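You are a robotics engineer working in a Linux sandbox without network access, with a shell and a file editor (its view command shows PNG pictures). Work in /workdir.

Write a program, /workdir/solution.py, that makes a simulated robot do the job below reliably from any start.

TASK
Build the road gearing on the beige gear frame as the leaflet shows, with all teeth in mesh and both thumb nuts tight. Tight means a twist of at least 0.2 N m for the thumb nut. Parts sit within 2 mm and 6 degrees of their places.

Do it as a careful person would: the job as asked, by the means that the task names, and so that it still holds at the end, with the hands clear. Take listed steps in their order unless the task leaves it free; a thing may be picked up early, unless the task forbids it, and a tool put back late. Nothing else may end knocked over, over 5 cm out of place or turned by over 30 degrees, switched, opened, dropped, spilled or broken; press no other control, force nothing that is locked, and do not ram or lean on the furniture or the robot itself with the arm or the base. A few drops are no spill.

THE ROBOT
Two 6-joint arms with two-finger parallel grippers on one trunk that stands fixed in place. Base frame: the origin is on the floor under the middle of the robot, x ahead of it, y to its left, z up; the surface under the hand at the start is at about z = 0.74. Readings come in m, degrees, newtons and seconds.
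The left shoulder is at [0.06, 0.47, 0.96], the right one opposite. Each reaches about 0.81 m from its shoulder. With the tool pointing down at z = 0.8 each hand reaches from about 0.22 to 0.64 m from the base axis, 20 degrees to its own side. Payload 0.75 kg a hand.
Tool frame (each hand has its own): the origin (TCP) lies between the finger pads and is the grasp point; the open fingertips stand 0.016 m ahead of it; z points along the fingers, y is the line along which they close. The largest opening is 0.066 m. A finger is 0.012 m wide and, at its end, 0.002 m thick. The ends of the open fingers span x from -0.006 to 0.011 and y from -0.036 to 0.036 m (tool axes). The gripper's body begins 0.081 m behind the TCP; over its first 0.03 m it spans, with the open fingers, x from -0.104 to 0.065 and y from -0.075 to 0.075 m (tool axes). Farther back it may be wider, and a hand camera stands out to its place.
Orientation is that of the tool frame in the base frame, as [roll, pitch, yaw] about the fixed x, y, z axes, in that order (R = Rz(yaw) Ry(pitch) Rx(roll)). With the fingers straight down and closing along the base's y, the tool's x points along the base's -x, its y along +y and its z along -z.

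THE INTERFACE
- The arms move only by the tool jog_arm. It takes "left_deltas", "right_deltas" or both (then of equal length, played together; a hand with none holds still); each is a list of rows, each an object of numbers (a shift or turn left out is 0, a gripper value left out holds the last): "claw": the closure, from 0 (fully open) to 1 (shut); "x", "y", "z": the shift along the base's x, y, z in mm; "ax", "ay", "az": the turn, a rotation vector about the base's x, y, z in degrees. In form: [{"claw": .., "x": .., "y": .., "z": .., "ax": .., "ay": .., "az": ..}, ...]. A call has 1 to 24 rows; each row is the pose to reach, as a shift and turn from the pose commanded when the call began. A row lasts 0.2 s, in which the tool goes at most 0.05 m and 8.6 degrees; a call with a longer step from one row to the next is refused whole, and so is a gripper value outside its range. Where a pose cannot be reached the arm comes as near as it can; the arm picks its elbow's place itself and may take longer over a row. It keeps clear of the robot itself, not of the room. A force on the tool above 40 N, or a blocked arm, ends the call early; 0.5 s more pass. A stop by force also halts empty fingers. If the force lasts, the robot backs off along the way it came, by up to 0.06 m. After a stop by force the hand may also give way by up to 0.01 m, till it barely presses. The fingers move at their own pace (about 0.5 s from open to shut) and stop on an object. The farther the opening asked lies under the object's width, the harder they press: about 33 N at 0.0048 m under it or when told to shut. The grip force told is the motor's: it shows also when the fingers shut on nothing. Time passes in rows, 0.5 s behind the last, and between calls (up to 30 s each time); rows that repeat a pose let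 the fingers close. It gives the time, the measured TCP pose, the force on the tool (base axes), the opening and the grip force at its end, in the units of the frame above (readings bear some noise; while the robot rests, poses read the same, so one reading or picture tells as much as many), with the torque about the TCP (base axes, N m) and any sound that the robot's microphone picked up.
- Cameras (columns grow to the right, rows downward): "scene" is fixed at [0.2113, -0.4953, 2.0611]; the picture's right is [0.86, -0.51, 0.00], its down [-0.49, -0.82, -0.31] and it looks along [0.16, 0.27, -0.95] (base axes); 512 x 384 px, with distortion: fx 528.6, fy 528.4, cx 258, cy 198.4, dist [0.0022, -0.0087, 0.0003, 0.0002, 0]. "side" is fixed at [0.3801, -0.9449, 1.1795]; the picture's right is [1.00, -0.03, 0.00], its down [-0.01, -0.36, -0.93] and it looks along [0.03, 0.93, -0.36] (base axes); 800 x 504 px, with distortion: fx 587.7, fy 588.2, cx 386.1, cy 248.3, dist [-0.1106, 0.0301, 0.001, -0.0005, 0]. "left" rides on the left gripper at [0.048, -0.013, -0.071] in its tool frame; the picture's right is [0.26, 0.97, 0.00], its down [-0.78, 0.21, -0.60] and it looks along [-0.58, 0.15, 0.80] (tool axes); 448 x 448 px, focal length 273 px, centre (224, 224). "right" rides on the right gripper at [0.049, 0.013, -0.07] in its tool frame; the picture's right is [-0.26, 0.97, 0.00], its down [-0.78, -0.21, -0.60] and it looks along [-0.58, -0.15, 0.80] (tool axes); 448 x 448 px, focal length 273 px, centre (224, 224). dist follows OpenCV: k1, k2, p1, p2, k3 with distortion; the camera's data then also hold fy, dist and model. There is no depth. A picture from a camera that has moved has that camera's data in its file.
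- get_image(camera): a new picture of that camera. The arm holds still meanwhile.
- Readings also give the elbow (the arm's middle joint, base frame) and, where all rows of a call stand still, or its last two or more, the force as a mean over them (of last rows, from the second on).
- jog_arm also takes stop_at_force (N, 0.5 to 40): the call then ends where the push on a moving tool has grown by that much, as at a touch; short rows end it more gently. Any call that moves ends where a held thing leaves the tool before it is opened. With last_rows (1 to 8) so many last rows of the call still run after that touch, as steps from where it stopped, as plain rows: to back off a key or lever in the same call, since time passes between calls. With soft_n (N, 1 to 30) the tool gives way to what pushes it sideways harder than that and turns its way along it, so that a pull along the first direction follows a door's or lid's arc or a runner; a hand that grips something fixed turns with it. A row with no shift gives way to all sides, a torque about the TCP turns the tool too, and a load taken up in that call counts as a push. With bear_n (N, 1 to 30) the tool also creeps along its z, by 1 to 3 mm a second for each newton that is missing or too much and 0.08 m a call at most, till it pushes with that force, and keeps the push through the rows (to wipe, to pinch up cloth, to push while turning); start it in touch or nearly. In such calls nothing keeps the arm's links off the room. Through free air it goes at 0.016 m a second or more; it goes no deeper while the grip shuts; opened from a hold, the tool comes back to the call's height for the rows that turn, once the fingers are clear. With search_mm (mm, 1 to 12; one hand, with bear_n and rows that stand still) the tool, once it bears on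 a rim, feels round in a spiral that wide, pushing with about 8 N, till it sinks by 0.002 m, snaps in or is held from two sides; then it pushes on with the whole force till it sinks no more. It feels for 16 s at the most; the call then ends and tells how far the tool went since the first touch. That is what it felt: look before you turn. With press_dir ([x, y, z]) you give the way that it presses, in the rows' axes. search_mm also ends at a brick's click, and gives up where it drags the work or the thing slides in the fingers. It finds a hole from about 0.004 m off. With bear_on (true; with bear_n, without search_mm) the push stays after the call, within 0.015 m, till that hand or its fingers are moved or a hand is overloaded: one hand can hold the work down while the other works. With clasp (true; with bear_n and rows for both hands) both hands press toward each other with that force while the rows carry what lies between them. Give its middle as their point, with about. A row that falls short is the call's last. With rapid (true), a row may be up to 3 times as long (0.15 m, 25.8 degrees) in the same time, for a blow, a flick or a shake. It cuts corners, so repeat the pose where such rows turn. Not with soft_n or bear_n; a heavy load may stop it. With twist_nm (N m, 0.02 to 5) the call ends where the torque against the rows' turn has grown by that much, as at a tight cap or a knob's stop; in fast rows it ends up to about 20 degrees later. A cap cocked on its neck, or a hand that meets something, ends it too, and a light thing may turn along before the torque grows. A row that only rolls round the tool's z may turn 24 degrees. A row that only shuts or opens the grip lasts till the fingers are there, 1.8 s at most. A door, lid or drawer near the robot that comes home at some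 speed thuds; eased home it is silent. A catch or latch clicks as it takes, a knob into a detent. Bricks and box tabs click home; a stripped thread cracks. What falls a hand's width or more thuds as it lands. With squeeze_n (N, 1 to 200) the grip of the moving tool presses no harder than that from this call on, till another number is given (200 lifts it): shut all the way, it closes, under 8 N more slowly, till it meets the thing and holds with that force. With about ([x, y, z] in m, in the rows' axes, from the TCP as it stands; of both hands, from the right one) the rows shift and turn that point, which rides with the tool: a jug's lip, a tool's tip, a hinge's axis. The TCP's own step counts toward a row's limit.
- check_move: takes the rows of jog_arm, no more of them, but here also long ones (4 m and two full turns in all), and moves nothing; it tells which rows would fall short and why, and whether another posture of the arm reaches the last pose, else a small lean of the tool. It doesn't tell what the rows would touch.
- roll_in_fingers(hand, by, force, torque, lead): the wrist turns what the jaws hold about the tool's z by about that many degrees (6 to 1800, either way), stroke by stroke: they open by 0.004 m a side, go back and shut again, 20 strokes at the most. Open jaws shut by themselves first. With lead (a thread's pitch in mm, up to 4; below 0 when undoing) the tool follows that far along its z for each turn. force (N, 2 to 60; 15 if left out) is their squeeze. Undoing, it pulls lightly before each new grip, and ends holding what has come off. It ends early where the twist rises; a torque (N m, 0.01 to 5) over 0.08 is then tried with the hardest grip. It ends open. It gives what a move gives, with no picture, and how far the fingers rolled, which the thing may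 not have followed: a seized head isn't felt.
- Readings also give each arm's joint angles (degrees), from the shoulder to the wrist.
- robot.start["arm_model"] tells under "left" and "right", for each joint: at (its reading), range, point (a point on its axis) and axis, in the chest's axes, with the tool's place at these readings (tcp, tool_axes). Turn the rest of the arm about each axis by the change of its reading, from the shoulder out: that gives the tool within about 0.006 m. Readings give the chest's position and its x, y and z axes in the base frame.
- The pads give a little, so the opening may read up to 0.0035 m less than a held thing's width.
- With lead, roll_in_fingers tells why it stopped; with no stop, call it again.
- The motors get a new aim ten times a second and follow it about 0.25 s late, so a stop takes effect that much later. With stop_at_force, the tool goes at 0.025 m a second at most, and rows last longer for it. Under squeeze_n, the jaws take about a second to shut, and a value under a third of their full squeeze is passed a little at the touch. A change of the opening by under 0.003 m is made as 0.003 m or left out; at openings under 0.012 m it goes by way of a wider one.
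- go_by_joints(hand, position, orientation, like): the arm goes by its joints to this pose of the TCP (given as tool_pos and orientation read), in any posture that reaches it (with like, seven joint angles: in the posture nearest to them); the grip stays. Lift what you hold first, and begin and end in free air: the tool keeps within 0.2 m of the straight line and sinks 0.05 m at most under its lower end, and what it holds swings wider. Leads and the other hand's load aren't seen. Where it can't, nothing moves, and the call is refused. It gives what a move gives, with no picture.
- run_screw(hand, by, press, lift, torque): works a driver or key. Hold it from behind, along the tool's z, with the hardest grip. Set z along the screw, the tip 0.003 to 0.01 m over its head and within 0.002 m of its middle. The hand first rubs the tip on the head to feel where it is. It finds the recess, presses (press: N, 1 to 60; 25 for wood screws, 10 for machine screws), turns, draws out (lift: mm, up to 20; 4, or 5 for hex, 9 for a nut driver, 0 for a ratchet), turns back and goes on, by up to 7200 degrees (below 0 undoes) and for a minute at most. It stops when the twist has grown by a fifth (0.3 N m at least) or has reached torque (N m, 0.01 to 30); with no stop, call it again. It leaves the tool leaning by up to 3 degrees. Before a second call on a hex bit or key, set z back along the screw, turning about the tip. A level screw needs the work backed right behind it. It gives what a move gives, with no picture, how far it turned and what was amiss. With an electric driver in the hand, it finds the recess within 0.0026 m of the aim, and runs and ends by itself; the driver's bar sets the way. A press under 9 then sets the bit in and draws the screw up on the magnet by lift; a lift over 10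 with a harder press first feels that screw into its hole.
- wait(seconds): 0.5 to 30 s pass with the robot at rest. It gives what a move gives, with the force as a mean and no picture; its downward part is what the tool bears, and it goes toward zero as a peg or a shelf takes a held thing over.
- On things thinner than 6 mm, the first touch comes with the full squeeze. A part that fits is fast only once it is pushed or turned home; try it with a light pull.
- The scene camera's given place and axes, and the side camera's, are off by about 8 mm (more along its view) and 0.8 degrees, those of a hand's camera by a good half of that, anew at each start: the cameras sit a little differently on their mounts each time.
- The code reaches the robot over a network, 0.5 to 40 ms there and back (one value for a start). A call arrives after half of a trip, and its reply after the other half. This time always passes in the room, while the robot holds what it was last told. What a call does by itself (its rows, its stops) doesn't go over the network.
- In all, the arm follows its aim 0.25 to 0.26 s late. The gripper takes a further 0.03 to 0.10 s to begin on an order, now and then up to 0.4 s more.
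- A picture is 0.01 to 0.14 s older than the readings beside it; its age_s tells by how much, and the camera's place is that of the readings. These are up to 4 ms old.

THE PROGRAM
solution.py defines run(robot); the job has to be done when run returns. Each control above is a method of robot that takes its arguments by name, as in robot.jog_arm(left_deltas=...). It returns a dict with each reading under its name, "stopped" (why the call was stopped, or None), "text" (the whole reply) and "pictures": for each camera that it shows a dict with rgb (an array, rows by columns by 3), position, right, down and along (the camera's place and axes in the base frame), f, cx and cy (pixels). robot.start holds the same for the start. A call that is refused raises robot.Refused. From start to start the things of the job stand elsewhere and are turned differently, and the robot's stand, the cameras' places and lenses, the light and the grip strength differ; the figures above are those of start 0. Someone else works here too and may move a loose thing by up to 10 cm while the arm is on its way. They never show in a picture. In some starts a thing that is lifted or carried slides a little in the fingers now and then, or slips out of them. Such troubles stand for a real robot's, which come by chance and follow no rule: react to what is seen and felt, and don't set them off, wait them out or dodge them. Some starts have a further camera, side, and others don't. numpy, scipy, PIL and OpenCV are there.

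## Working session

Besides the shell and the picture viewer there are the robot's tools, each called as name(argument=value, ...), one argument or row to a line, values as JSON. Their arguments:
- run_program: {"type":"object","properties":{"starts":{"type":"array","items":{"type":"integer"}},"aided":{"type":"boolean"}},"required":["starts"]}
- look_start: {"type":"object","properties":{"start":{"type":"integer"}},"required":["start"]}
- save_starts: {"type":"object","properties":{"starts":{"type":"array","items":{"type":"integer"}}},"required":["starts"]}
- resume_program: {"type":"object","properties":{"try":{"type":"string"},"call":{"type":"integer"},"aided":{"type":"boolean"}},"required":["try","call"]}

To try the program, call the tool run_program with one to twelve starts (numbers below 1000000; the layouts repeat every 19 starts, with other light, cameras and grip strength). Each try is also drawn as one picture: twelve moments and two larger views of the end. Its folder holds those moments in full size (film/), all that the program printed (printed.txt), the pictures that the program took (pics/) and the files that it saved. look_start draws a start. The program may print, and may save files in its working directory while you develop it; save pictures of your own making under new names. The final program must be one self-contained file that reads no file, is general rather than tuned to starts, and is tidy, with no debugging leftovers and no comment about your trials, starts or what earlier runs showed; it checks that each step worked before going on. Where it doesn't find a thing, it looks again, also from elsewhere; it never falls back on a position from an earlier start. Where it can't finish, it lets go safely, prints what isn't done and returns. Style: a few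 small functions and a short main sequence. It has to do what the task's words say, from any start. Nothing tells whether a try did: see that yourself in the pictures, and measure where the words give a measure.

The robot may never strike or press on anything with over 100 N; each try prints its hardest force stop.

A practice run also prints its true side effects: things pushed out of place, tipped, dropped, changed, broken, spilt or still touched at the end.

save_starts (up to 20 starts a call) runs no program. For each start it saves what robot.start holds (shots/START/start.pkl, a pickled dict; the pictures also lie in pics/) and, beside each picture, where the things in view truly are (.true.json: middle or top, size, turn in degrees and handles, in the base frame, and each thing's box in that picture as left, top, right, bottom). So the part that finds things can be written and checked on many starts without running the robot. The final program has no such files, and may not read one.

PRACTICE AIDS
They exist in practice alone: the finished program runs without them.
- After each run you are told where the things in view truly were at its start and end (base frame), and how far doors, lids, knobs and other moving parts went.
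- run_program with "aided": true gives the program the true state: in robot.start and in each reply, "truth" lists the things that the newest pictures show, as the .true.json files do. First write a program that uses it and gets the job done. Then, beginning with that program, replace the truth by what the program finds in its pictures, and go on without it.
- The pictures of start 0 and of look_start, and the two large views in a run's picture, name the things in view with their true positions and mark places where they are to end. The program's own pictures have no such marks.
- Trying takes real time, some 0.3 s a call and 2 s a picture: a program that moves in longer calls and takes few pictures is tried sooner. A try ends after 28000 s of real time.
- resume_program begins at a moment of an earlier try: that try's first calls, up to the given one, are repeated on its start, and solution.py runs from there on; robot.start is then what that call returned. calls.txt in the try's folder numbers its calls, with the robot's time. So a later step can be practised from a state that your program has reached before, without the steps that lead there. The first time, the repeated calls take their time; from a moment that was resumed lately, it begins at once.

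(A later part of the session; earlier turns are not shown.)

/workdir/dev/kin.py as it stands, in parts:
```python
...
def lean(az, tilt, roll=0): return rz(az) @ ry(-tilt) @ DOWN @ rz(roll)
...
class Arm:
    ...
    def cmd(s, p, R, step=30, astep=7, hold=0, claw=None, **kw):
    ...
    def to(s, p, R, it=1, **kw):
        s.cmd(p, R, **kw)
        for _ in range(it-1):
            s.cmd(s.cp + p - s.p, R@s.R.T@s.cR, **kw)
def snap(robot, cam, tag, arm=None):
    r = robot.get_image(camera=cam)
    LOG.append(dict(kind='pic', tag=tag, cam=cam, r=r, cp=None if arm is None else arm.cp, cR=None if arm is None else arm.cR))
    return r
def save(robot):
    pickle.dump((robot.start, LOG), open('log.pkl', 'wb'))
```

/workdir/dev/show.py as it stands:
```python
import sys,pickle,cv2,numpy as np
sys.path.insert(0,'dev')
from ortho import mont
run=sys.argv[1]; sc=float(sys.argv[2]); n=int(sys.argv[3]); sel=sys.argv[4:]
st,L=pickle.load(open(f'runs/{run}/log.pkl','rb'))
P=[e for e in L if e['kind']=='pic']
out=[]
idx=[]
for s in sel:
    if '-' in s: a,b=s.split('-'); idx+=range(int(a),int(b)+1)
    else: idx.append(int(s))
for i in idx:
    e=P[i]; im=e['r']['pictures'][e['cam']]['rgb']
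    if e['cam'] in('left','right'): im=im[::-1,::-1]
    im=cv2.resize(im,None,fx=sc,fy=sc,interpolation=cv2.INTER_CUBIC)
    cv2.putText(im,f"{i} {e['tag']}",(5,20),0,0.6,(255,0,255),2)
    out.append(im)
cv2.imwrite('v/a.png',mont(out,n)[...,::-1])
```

View /workdir/v/b.png

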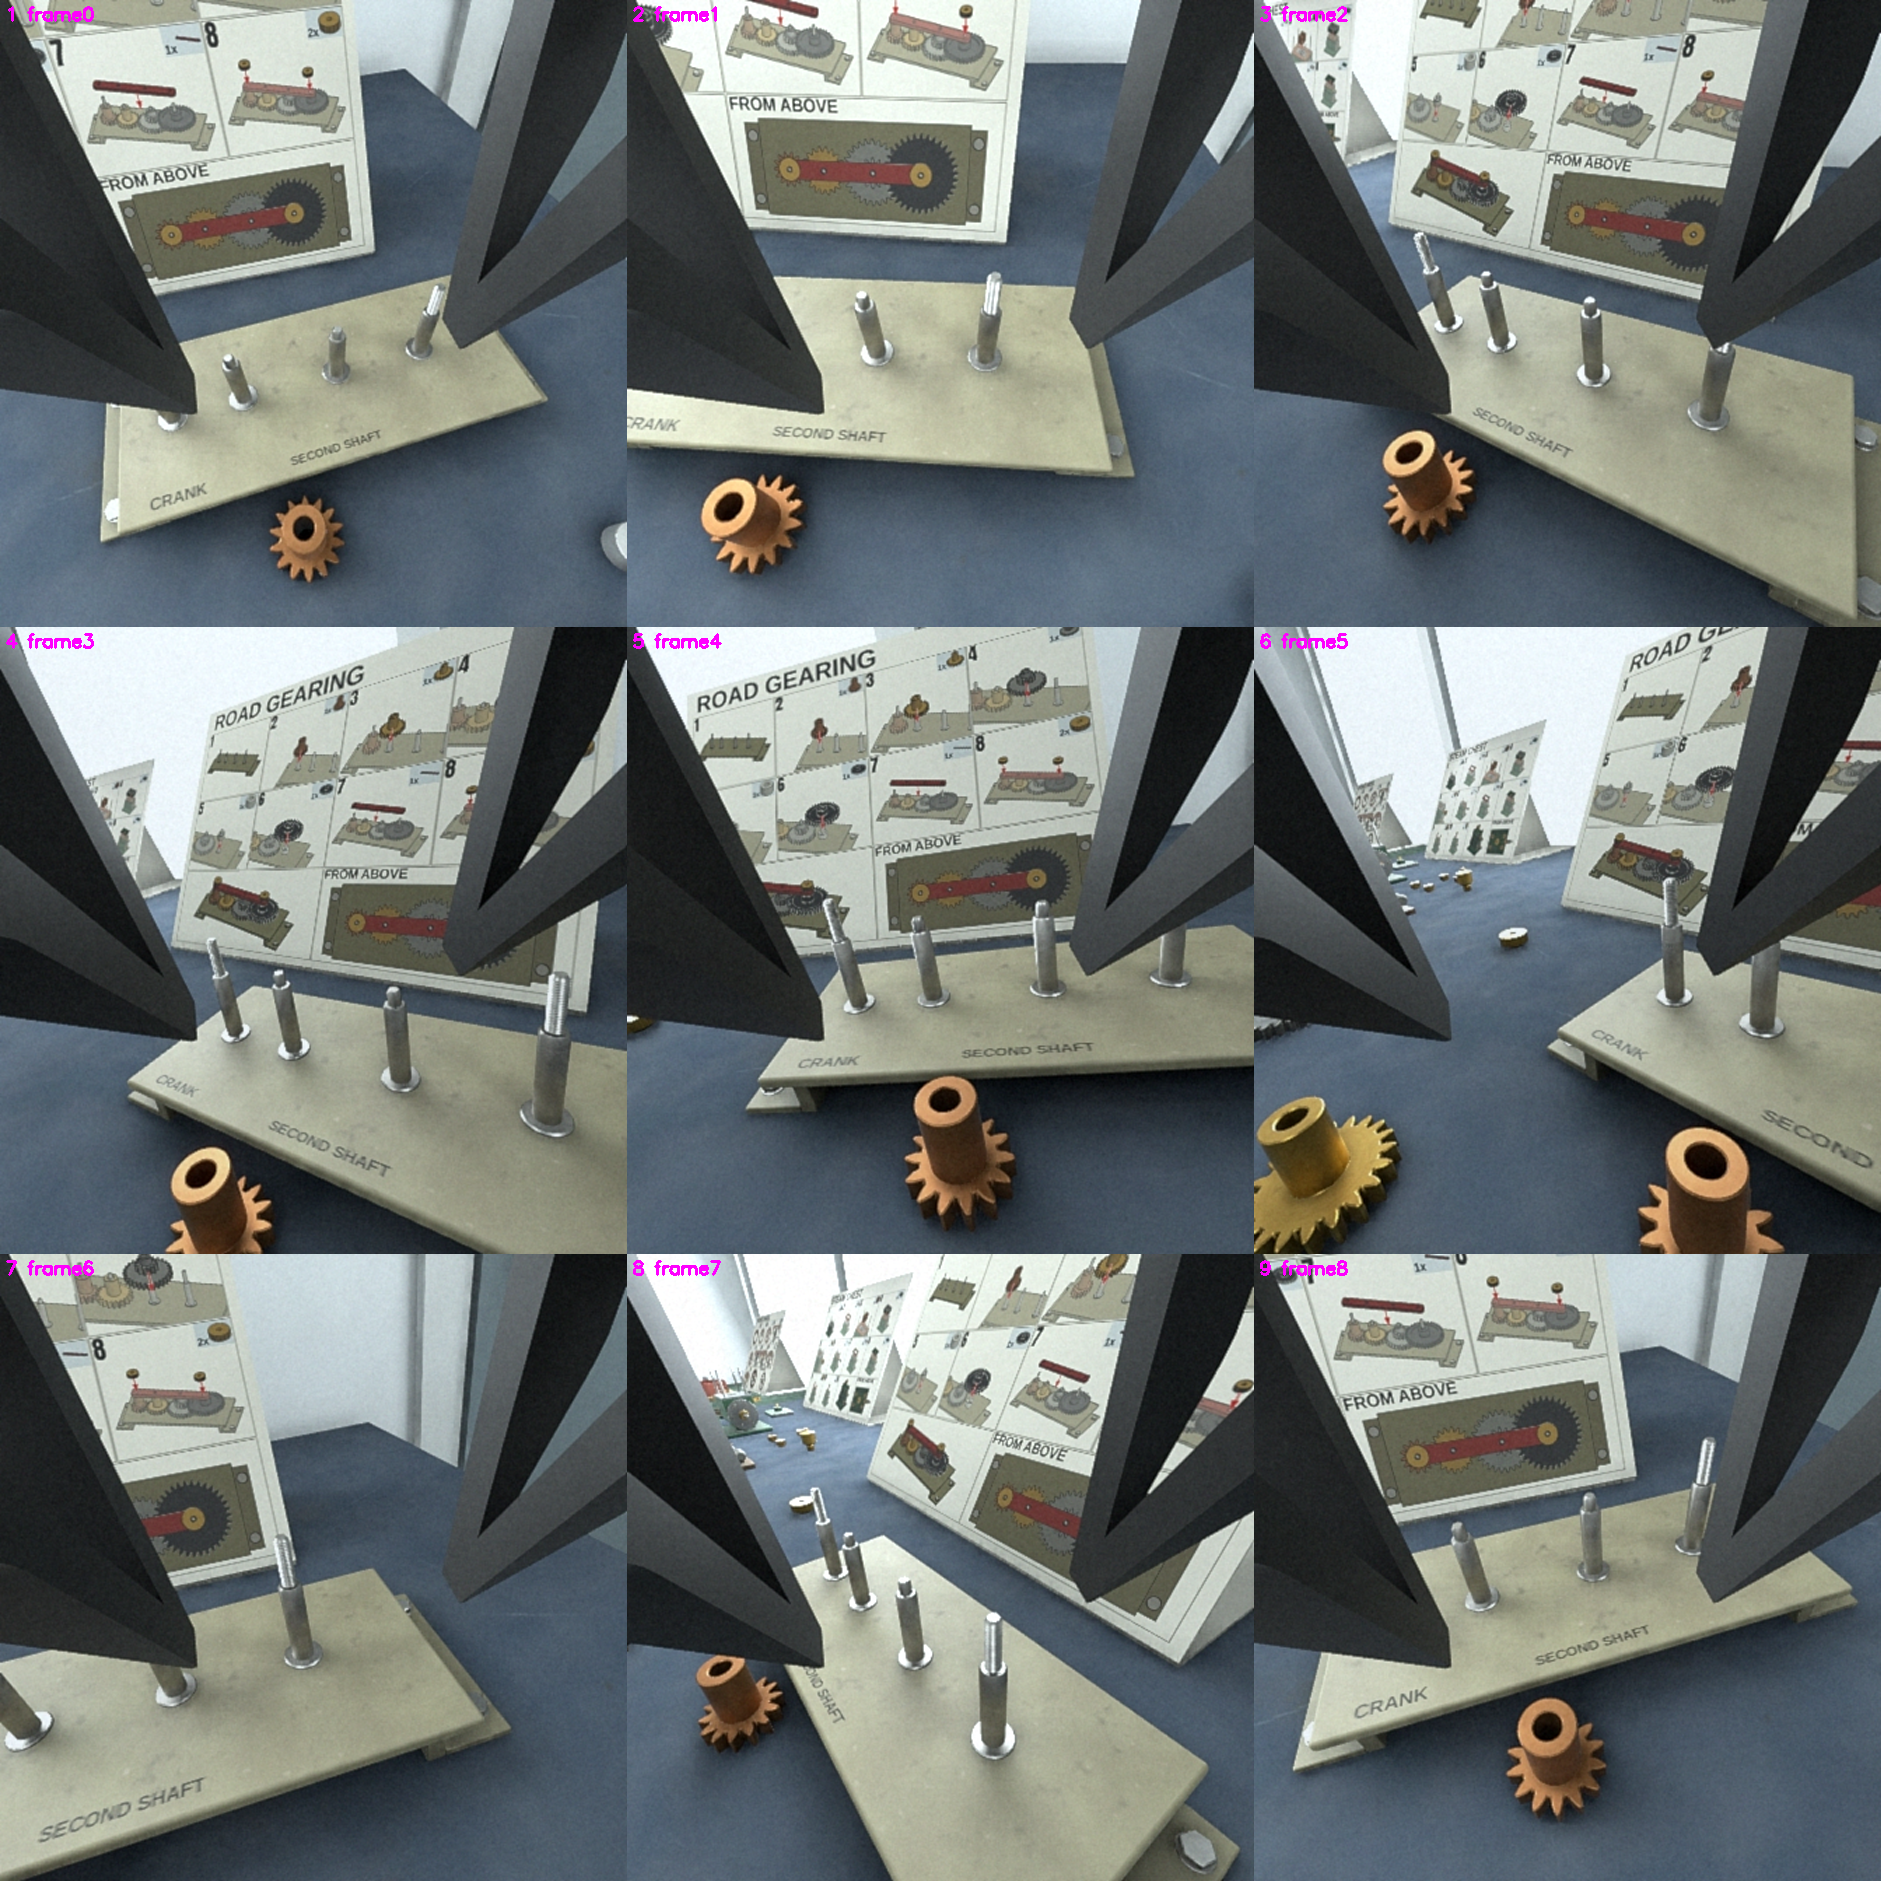

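View /workdir/v/a.png

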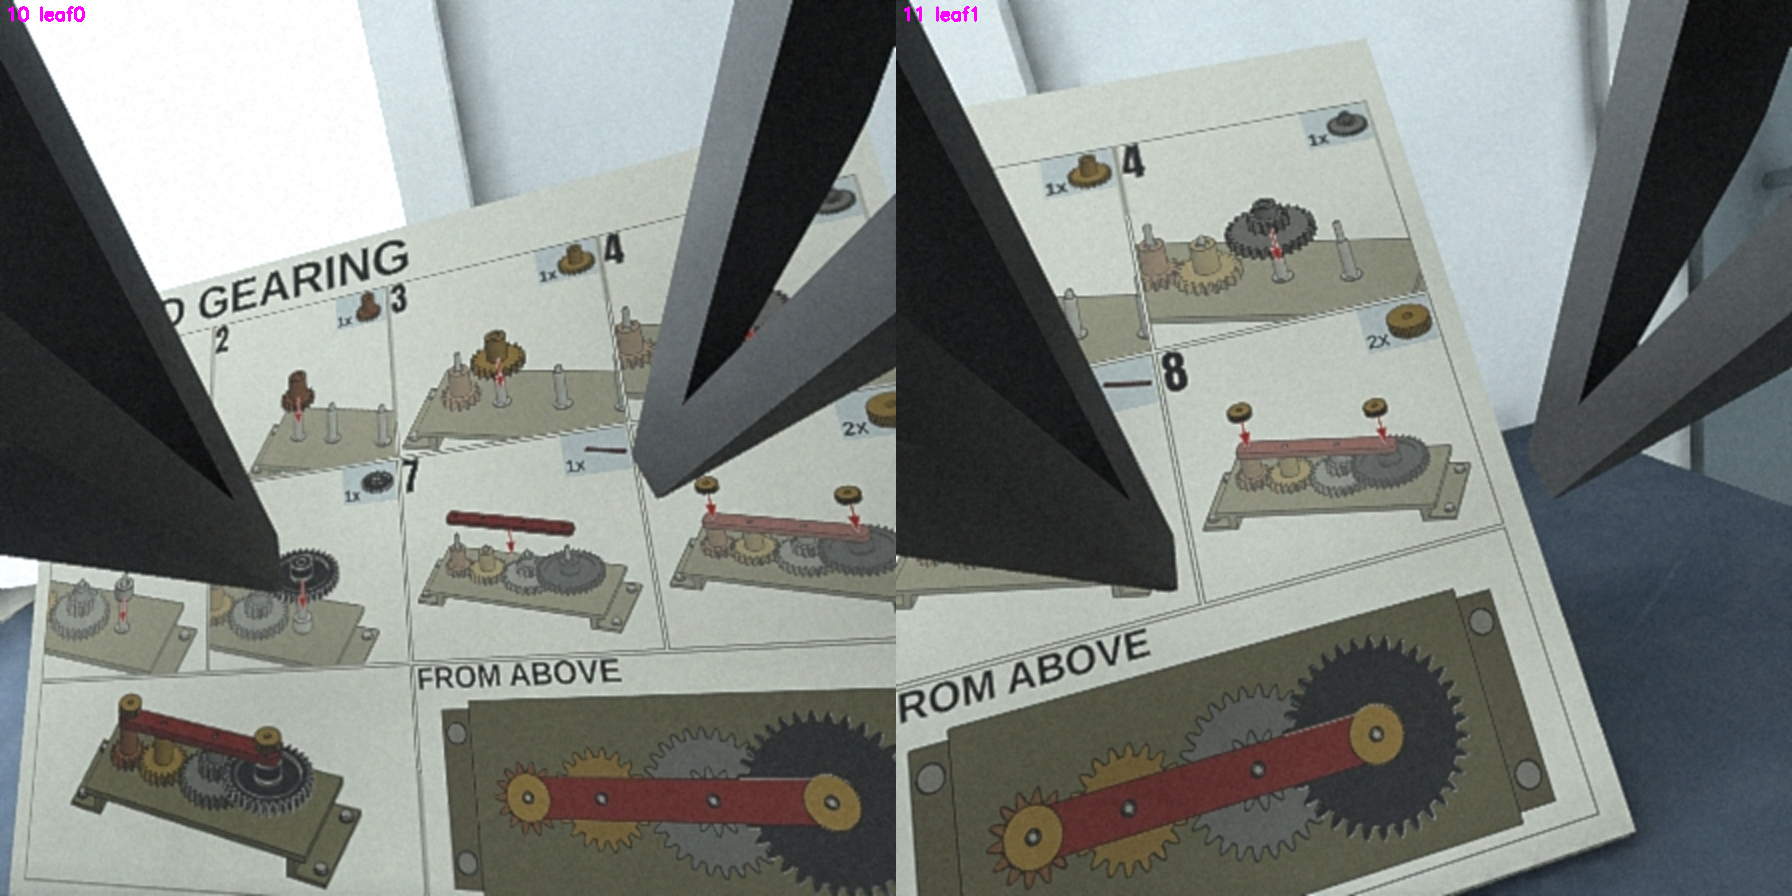

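```bash
cd /workdir; cat dev/kin.py > solution.py; cat >> solution.py <<'EOF'
def run(robot):
    R = Arm(robot, 'right'); L = Arm(robot, 'left')
    T={}
    for t in robot.start['truth']: T.setdefault(t['name'],[]).append(np.array(t['centre']))
    L.to([0.3, 0.35, 1.0], lean(-20,0))
    def views(A,name,c,sgn):
        az=np.degrees(np.arctan2(c[1]+0.47*sgn,c[0]-0.06))
        for k,(back,up,t,daz) in enumerate([(-0.03,0.10,0,0),(0.02,0.06,0,20),(0.03,0.05,25,0),(0.04,0.035,30,-20)]):
            a=np.radians(az+daz)
            p=np.array([c[0]-back*np.cos(a),c[1]-back*np.sin(a),0.76+up+0.01])
            A.to(p,lean(az+daz,t),it=2); snap(robot,A.side,f'{name}{k}',A)
        A.to(A.cp+[0,0,0.08],A.cR)
    for n,c in [('wheel',T['final wheel'][0]),('spacer',T['shaft spacer'][0]),('nut',T['thumb nut'][1]),('bar',T['bridge bar'][0])]:
        views(R,n,c,1)
    R.to([0.3, -0.35, 1.0], lean(20,0))
    for n,c in [('double',T['double gear'][0]),('idler',T['idler gear'][0]),('pinion',T['crank pinion'][0])]:
        views(L,n,c,-1)
    # fingers
    L.to([0.42, 0.35, 0.88], lean(0,0))
    for c in (0,0.25,0.5,0.75,1):
        L.cmd(L.cp,L.cR,claw=c,hold=4); snap(robot,'left',f'claw{c}',L); print(c,L.r['left_finger_gap'],L.r['left_gripper_force'])
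    L.cmd(L.cp,L.cR,claw=0,hold=4)
    R.to([0.40, -0.15, 0.90], lean(0,0))
    for c in (0,0.25,0.5,0.75,1):
        R.cmd(R.cp,R.cR,claw=c,hold=4); snap(robot,'right',f'claw{c}',R); print(c,R.r['right_finger_gap'])
    R.cmd(R.cp,R.cR,claw=0,hold=4)
    # one hand seen by the other
    R.to([0.40, -0.12, 0.90], lean(0,0),it=2)
    L.to([0.38, 0.10, 0.97], lean(-90,50),it=2); snap(robot,'left','grip0',L); snap(robot,'side','grip0')
    R.to([0.40, -0.12, 0.90], lean(90,0),it=2); snap(robot,'left','grip1',L); snap(robot,'side','grip1')
    R.to([0.40, -0.12, 0.90], lean(-60,0),it=2); snap(robot,'left','grip2',L); snap(robot,'side','grip2')
    save(robot)
EOF
```

```text
(no output)
```

run_program(
  starts=[4],
  aided=true,
)

```text
start 4: the program ran to its end; ended at 138 s after 131 calls; force stops 0; side effects: none; picture: runs/004_start4/film.png
truly, at the start (base frame, m): crank pinion middle [0.425, -0.017, 0.759], turned 91.0 degrees; idler gear middle [0.347, 0.102, 0.759], turned 176.0 degrees; double gear middle [0.365, 0.298, 0.759], turned -175.0 degrees; shaft spacer middle [0.372, -0.178, 0.747], turned 156.0 degrees; final wheel middle [0.289, -0.264, 0.752], turned 80.0 degrees; bridge bar middle [0.292, -0.088, 0.762], turned -90.0 degrees; thumb nut middle [0.543, 0.241, 0.747], turned -71.0 degrees; thumb nut middle [0.401, -0.243, 0.747], turned 180.0 degrees; bar rest middle [0.292, -0.088, 0.749], turned -90.0 degrees
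truly, at the end (base frame, m): crank pinion middle [0.425, -0.017, 0.759], turned 91.0 degrees; idler gear middle [0.347, 0.102, 0.759], turned 176.0 degrees; double gear middle [0.365, 0.298, 0.759], turned -175.0 degrees; shaft spacer middle [0.372, -0.178, 0.747], turned 156.0 degrees; final wheel middle [0.289, -0.264, 0.752], turned 80.0 degrees; bridge bar middle [0.292, -0.088, 0.762], turned -90.0 degrees; thumb nut middle [0.543, 0.241, 0.747], turned -71.0 degrees; thumb nut middle [0.401, -0.243, 0.747], turned 180.0 degrees; bar rest middle [0.292, -0.088, 0.749], turned -90.0 degrees; leaflet middle [0.73, 0.069, 0.873], turned -93.0 degrees
0 0.0661 0.0
0.25 0.0499 0.0
0.5 0.0331 0.1
0.75 0.0171 0.0
1 0.0 15.2
0 0.0661
0.25 0.0499
0.5 0.0331
0.75 0.0171
1 0.0
```

```bash
cd /workdir; python3 dev/show.py 004_start4 1.1 4 0-15; cp v/a.png v/b.png;  python3 dev/show.py 004_start4 1.1 4 16-27; cp v/a.png v/c.png; python3 dev/show.py 004_start4 1.4 3 38 40 42
```

```text
(no output)
```

View /workdir/v/b.png

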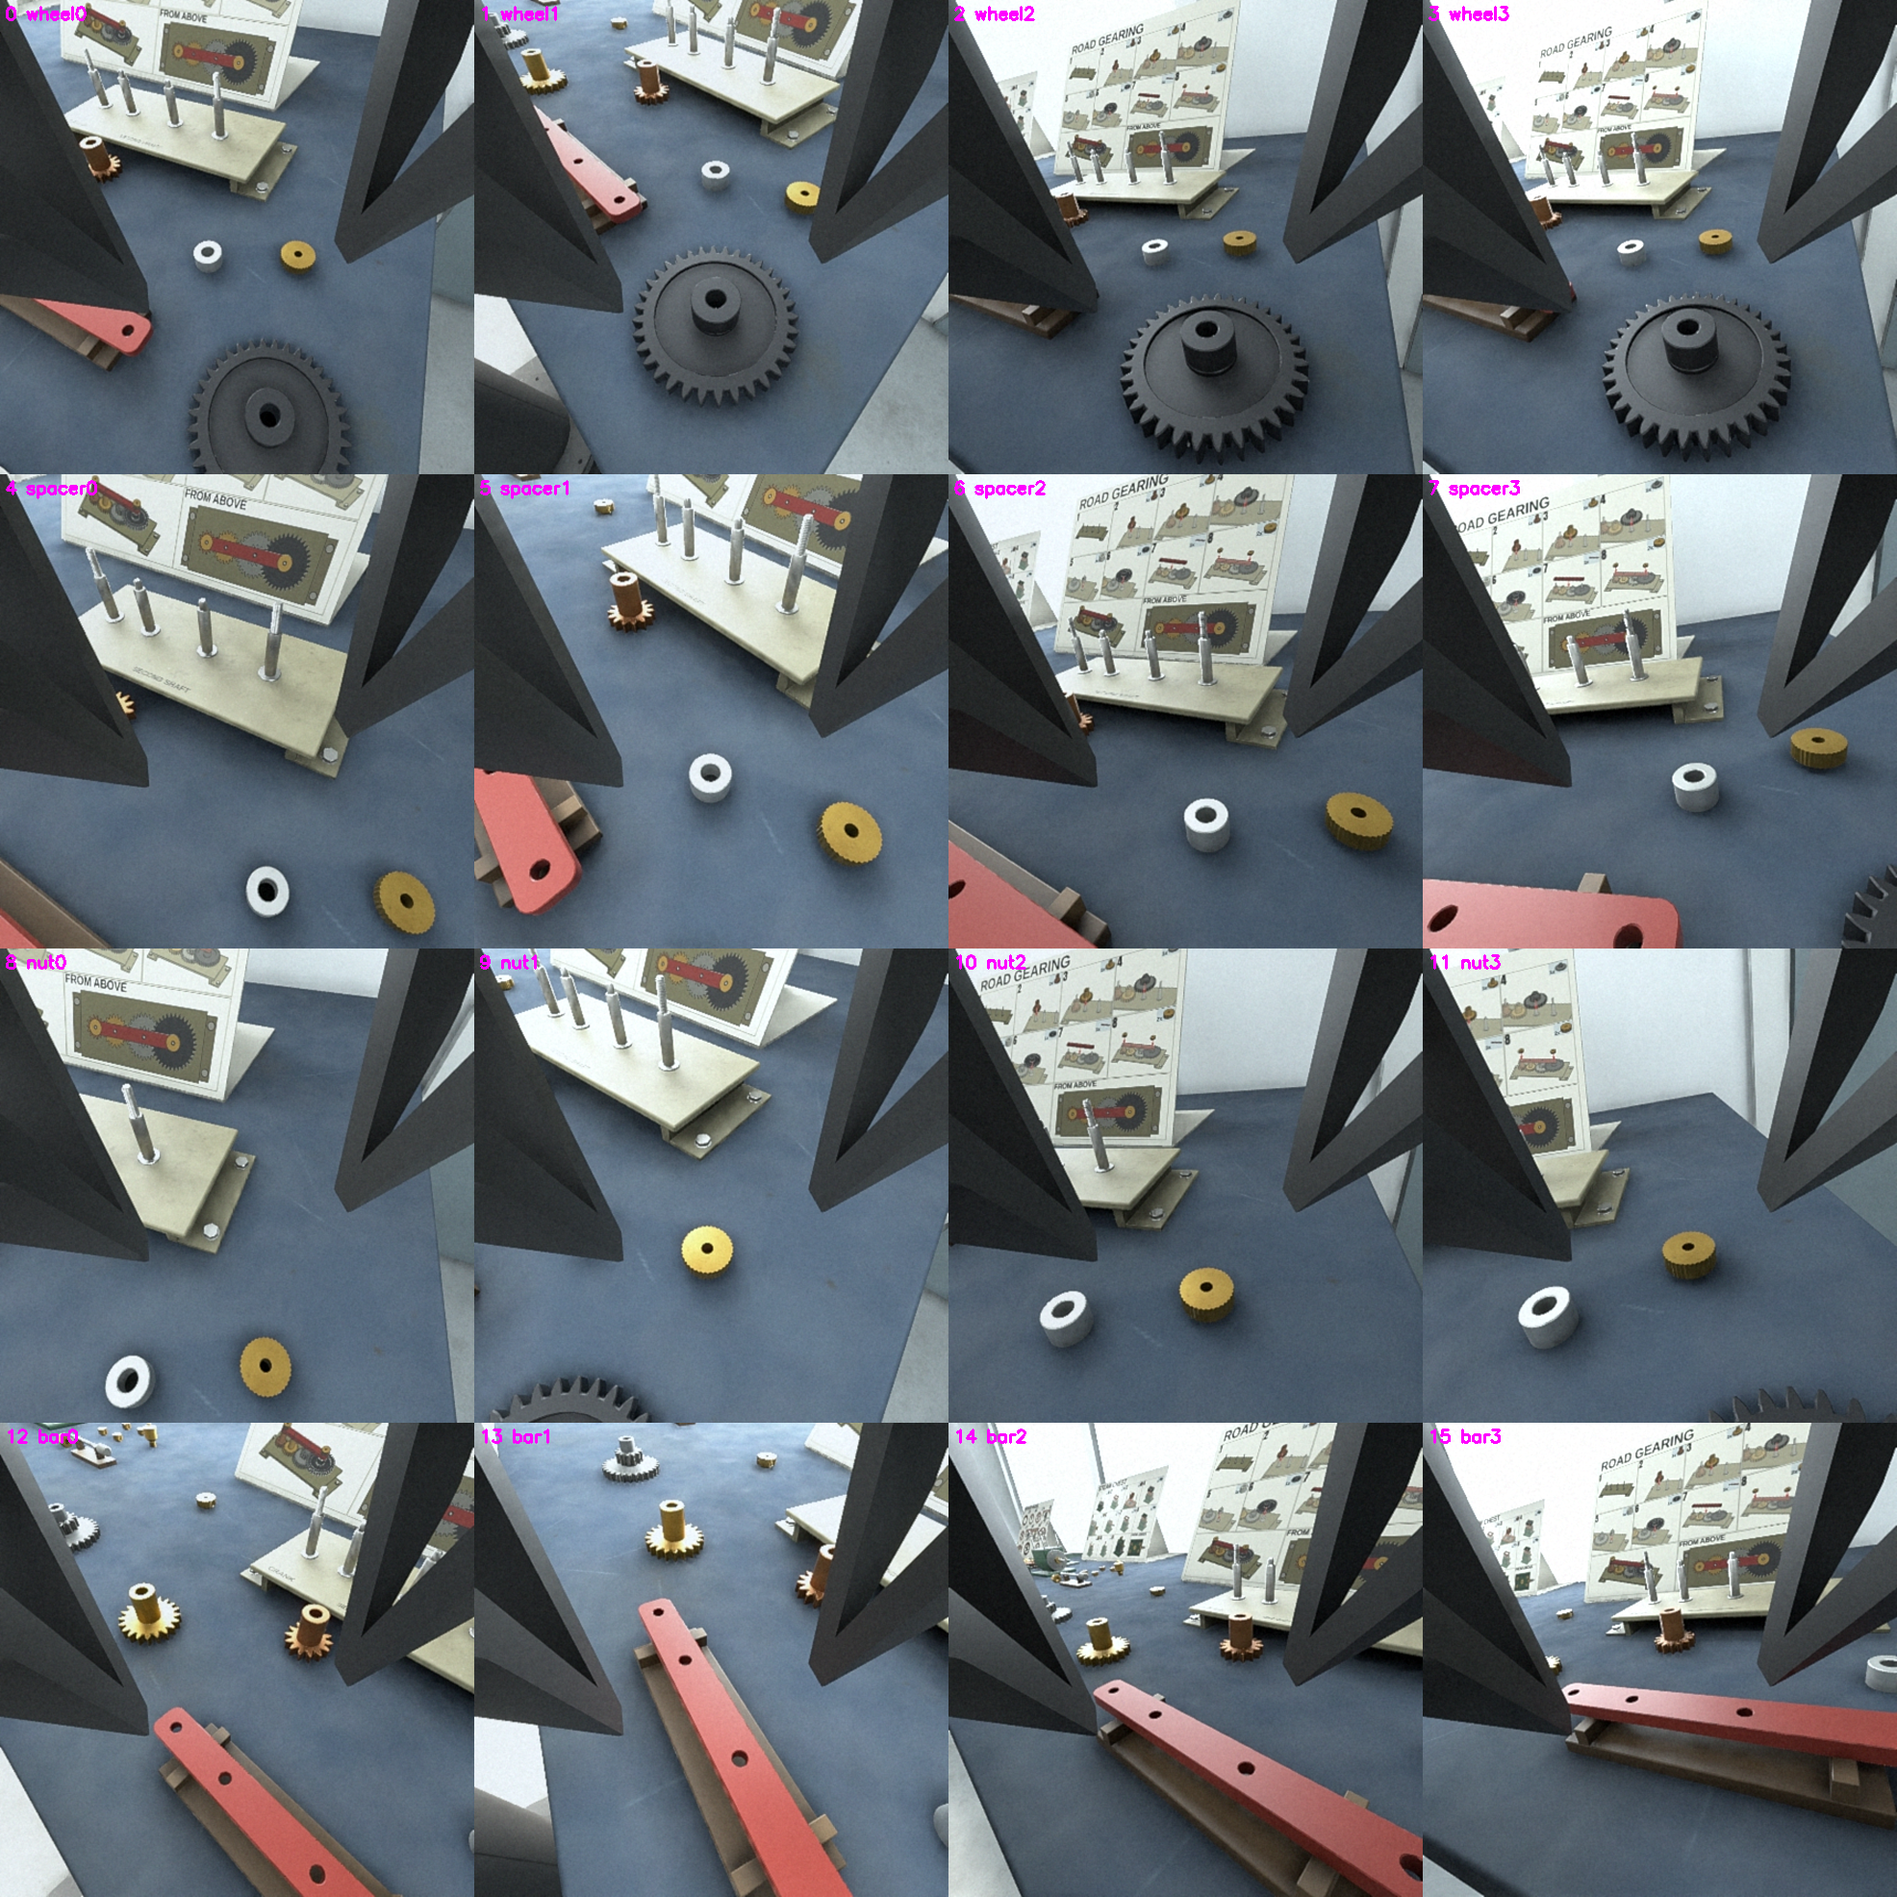

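View /workdir/v/c.png

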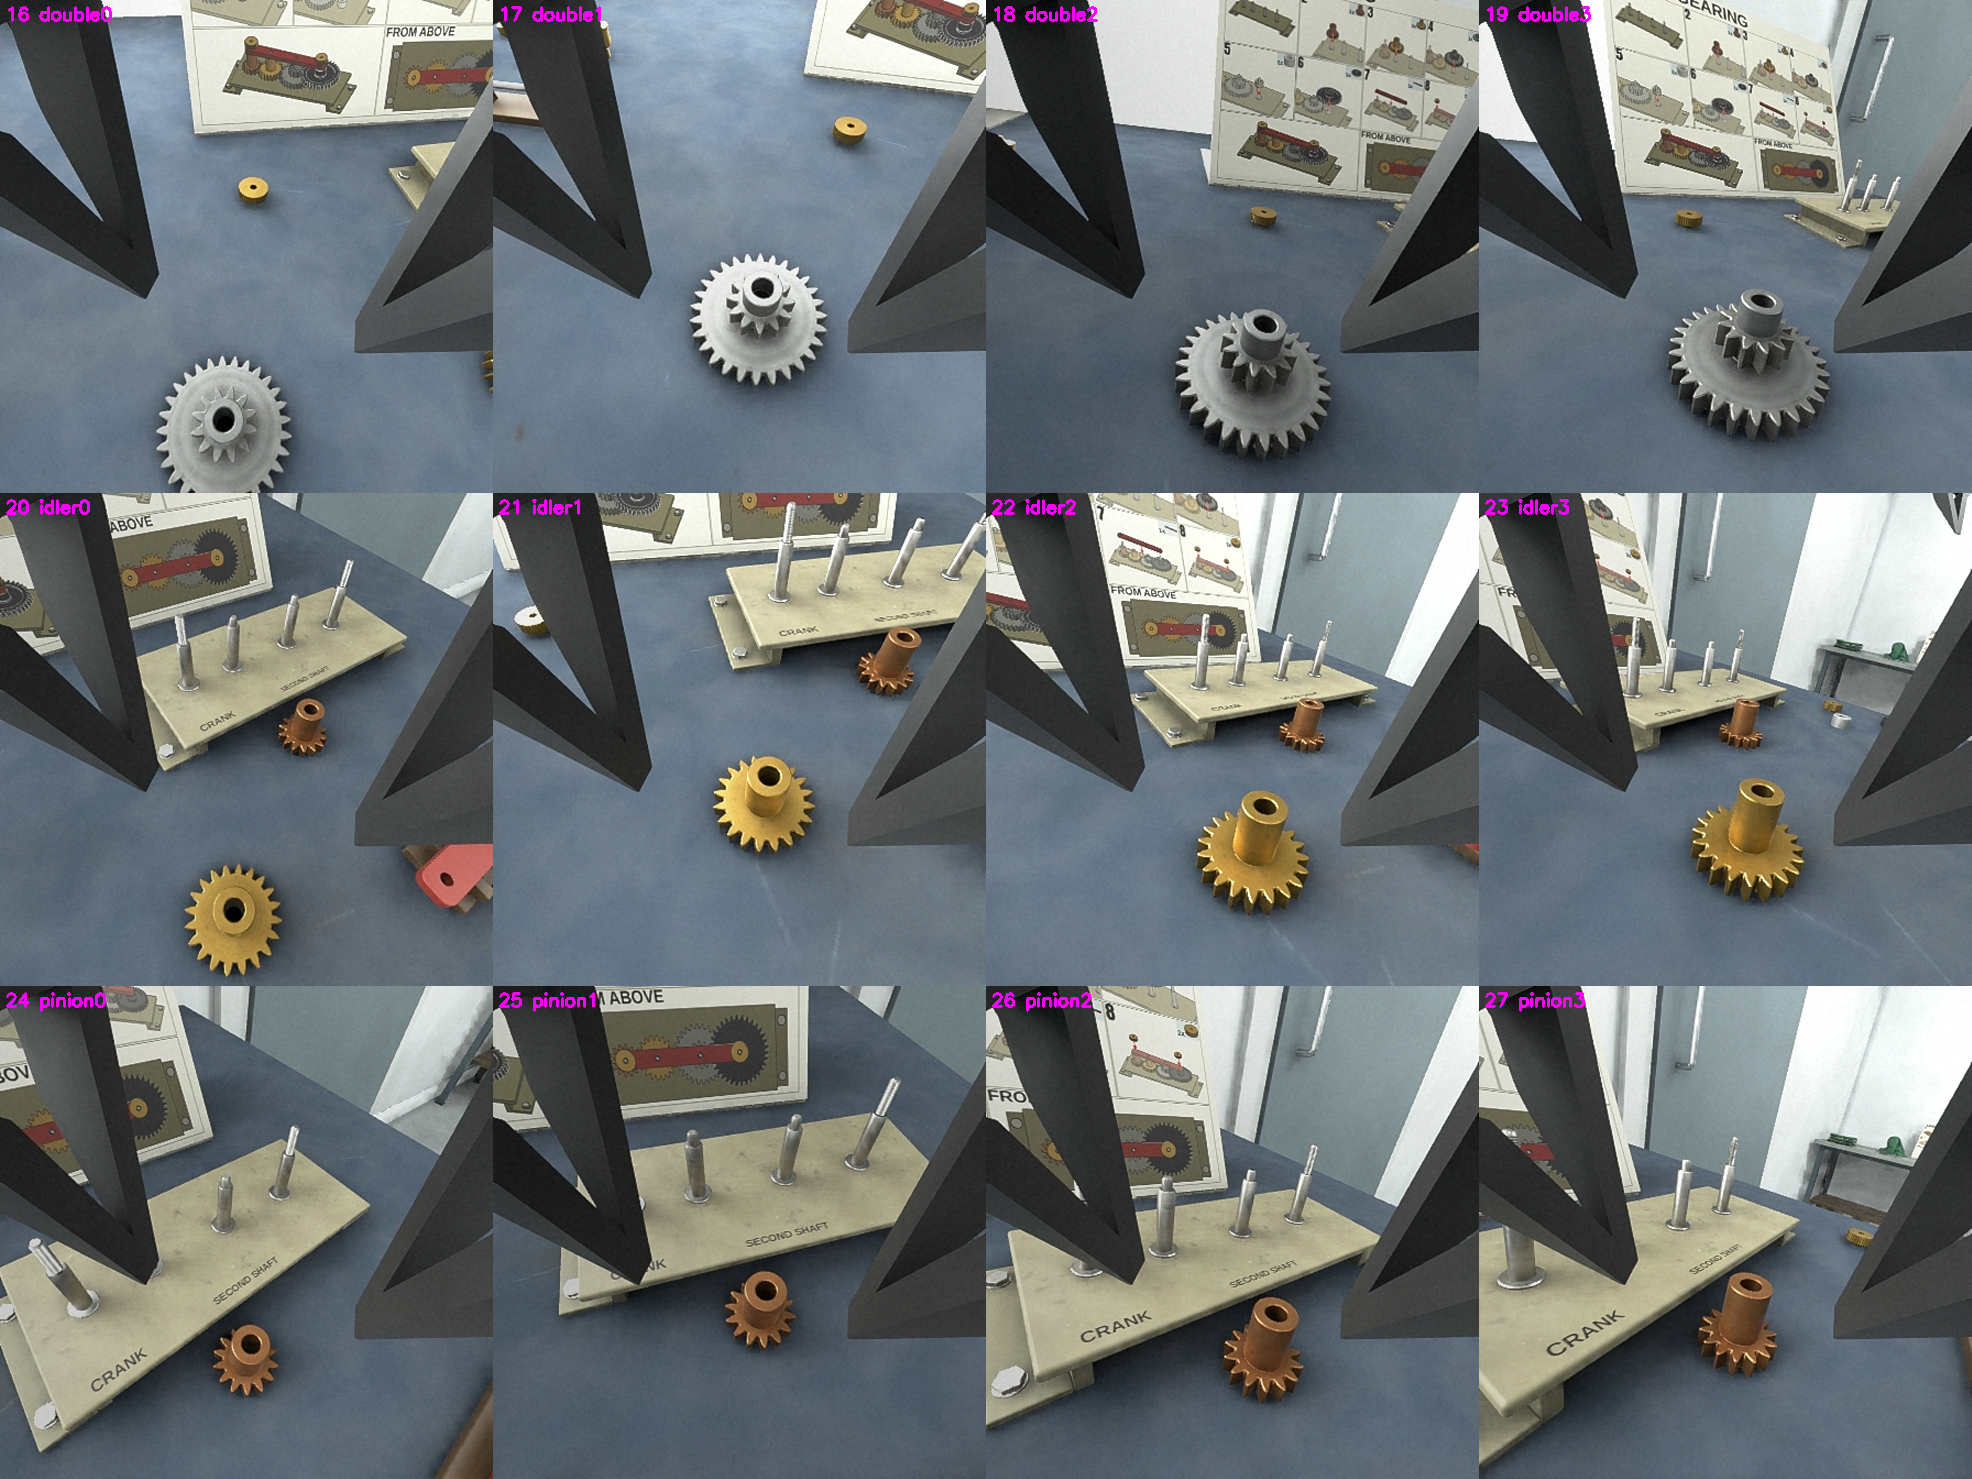

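View /workdir/v/a.png

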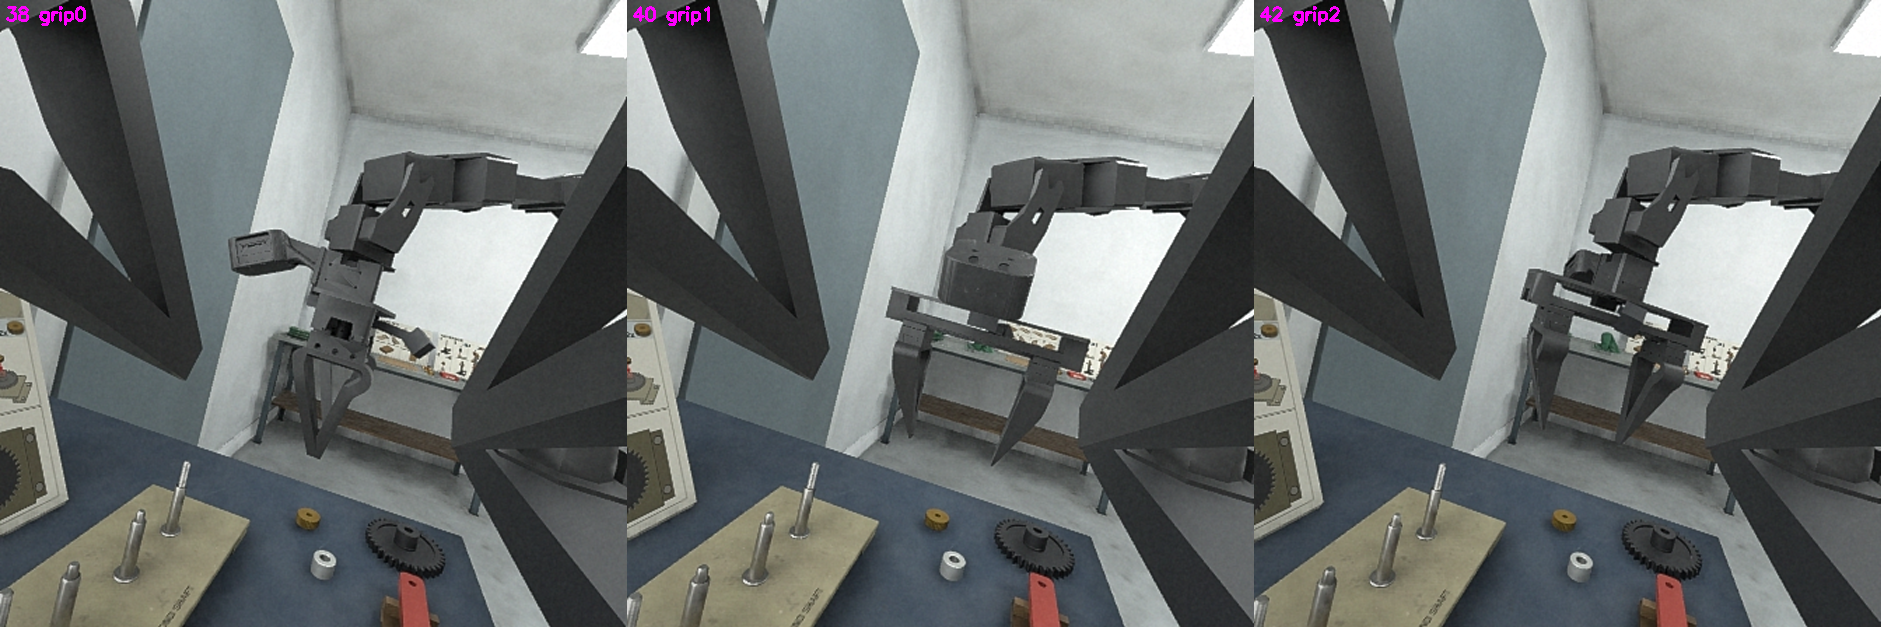

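```bash
cd /workdir; cat > dev/vis0.py <<'EOF'
import numpy as np, cv2, pickle
from scipy.spatial.transform import Rotation as Rot
def rv(w): return Rot.from_rotvec(w).as_matrix()
def pose(R=None,t=(0,0,0)):
    T=np.eye(4); T[:3,3]=t
    if R is not None: T[:3,:3]=R
    return T
def twist(x): return pose(rv(x[3:]),x[:3])
def untwist(T): return np.r_[T[:3,3],Rot.from_matrix(T[:3,:3]).as_rotvec()]
inv=np.linalg.inv
def ap(T,P): return P@T[:3,:3].T+T[:3,3]
def campose(p):
    return pose(Rot.from_matrix(np.c_[p['right'],p['down'],p['along']]).as_matrix(),np.array(p['position'])*1000)
F=272.6
def proj(P): return P[...,:2]/P[...,2:]*F+223.5
# primitives: return (points, tangents)
def ring(c,r,z,n=48):
    a=(np.arange(n)+.5)*2*np.pi/n
    return np.c_[c[0]+r*np.cos(a),c[1]+r*np.sin(a),np.full(n,z)],np.c_[-np.sin(a),np.cos(a),0*a]
def line(a,b,n):
    a=np.array(a,float);b=np.array(b,float);s=(np.arange(n)+.5)/n
    return a+s[:,None]*(b-a),np.tile((b-a)/np.linalg.norm(b-a),(n,1))
def sides(c,r,z0,z1,eye,n):
    d=eye[:2]-c; a0=np.arctan2(d[1],d[0]); da=np.arccos(min(1,r/np.linalg.norm(d)))
    out=[]
    for s in (1,-1):
        p=np.array(c)+r*np.array([np.cos(a0+s*da),np.sin(a0+s*da)])
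        out.append(line([*p,z0],[*p,z1],n) if s<0 else line([*p,z1],[*p,z0],n))
    return out
def hidden(P,eye,solids,eps=0.25):
    D=eye-P; H=np.zeros(len(P),bool)
    with np.errstate(all='ignore'):
      for s in solids:
        z0,z1=s[-2]+eps,s[-1]-eps
        a,b=(z0-P[:,2])/D[:,2],(z1-P[:,2])/D[:,2]
        lo,hi=np.maximum(np.minimum(a,b),0),np.minimum(np.maximum(a,b),1)
        if s[0]=='c':
            q=P[:,:2]-s[1]; t=np.clip(-(q*D[:,:2]).sum(1)/(D[:,:2]**2).sum(1),lo,hi)
            H|=(lo<hi)&(np.linalg.norm(q+t[:,None]*D[:,:2],axis=1)<s[2]-eps)
        else:
            for k in (0,1):
                a,b=(s[1+2*k]+eps-P[:,k])/D[:,k],(s[2+2*k]-eps-P[:,k])/D[:,k]
                lo,hi=np.maximum(lo,np.minimum(a,b)),np.minimum(hi,np.maximum(a,b))
            H|=lo<hi
    return H
def project(T,P,Tn):
    C=ap(T,P); u=proj(C); u2=proj(C+0.1*Tn@T[:3,:3].T); t=u2-u; t/=np.linalg.norm(t,axis=1)[:,None]+1e-12
    return u,np.c_[-t[:,1],t[:,0]],C
def prep(rgb):
    return cv2.GaussianBlur(np.sqrt(rgb.astype(np.float32)+8)*16,(0,0),0.6)
def profiles(img,u,n,k,step=0.5):
    s=np.arange(-k-1,k+1+1e-6,step); t=np.c_[n[:,1],-n[:,0]]
    pr=0
    for o in (-1.,0.,1.):
        g=(u[:,None]+s[None,:,None]*n[:,None]+o*t[:,None]).astype(np.float32)
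        pr=pr+cv2.remap(img,g[...,0],g[...,1],cv2.INTER_LINEAR,borderMode=cv2.BORDER_REPLICATE)/3
    d=pr[:,3:-1]-pr[:,1:-3]
    return s[2:-2],np.linalg.norm(d,axis=2)
def match(img,u,n,k):
    s,g=profiles(img,u,n,k)
    pk=(g[:,1:-1]>=g[:,:-2])&(g[:,1:-1]>g[:,2:])
    sc=np.sqrt(g[:,1:-1])*np.exp(-0.5*(s[1:-1]/(0.7*k))**2)*pk
    j=sc.argmax(1)+1;i=np.arange(len(u))
    a,b,c=g[i,j-1],g[i,j],g[i,j+1]
    off=s[j]+0.5*np.clip(0.5*(a-c)/(a-2*b+c-1e-9),-1,1)
    w=np.clip((b-4)/10,0,1)*(sc.max(1)>0)
    return off,w
def draw(rgb,us,sc=2,crop=None):
    im=cv2.resize(rgb,None,fx=sc,fy=sc,interpolation=cv2.INTER_CUBIC)
    for u,col in us:
        for p in u:
            if np.abs(p).max()<1e4: cv2.circle(im,tuple(((p+.5)*sc*16-8).astype(int).tolist()),14,col,-1,cv2.LINE_AA,4)
    if crop is not None: im=im[crop[1]*sc:crop[3]*sc,crop[0]*sc:crop[2]*sc]
    return im[::-1,::-1].copy()
def mont(L,n):
    L=list(L)
    while len(L)%n: L.append(np.zeros_like(L[0]))
    return np.vstack([np.hstack(L[i:i+n]) for i in range(0,len(L),n)])
def pics(run):
    st,L=pickle.load(open(f'runs/{run}/log.pkl','rb')); out=[]; last={}
    for e in L:
        if e['kind']=='move': last=e['r']
        else: e['last']=last; out.append(e)
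    return st,out
EOF
python3 - <<'EOF'
import sys; sys.path.insert(0,'dev')
from vis0 import *
st,P=pics('004_start4')
for i in (1,2,3): print(P[i]['cp'],P[i]['last']['right_tool_pos'],P[i]['last']['right_orientation'],P[i]['last']['right_joint angles']); print(P[i]['last']['text'][-300:])
def grid(rgb,sc=2):
    im=cv2.resize(rgb,None,fx=sc,fy=sc,interpolation=cv2.INTER_CUBIC)
    return im
o=[grid(P[i]['r']['pictures'][P[i]['cam']]['rgb'],2) for i in (33,35,37,28)]
cv2.imwrite('v/a.png',mont(o,2)[...,::-1])
EOF
```

```text
[ 0.28100473 -0.28320918  0.8252    ] [0.2801, -0.2821, 0.8316] [179.8, 0.6, -117.4] [40.2, 5.2, 0.0, 132.6, 0.5, 41.8, -22.9]
: 0.0661
right_gripper_force: 0.0
right_joint angles: [40.2, 5.2, 0.0, 132.6, 0.5, 41.8, -22.9]
right_elbow: [0.1262, -0.4139, 1.2532]
right joints allow a turn about the tool's z of: [190.0, -150.0]
chest position: [-0.0, 0.0001, 0.96]
chest axes: [[1.0, 0.0, 0.0], [0.0, 1.0, 0.0], [0.0, 0.0, 1.0]]
[ 0.26809267 -0.28262712  0.815     ] [0.2672, -0.2838, 0.8228] [179.2, 25.5, -138.7] [41.5, -3.2, 0.0, 153.3, 9.2, 4.5, -9.0]
_gap: 0.0661
right_gripper_force: 0.1
right_joint angles: [41.5, -3.2, 0.0, 153.3, 9.2, 4.5, -9.0]
right_elbow: [0.092, -0.442, 1.263]
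right joints allow a turn about the tool's z of: [180.0, -190.0]
chest position: [-0.0, 0.0001, 0.96]
chest axes: [[1.0, 0.0, 0.0], [0.0, 1.0, 0.0], [0.0, 0.0, 1.0]]
[ 0.23681138 -0.27493407  0.7877    ] [0.2665, -0.2826, 0.8215] [179.1, 26.1, -140.3] [42.5, -2.9, 0.0, 153.6, -6.5, 3.2, 9.0]
ach, approached as far as the arm can: row 1 (row 1: the arm can't take that pose from this posture; short by 0.007 m and 6.0 degrees)
right joints allow a turn about the tool's z of: [170.0, -210.0]
chest position: [-0.0, 0.0001, 0.96]
chest axes: [[1.0, 0.0, 0.0], [0.0, 1.0, 0.0], [0.0, 0.0, 1.0]]
```

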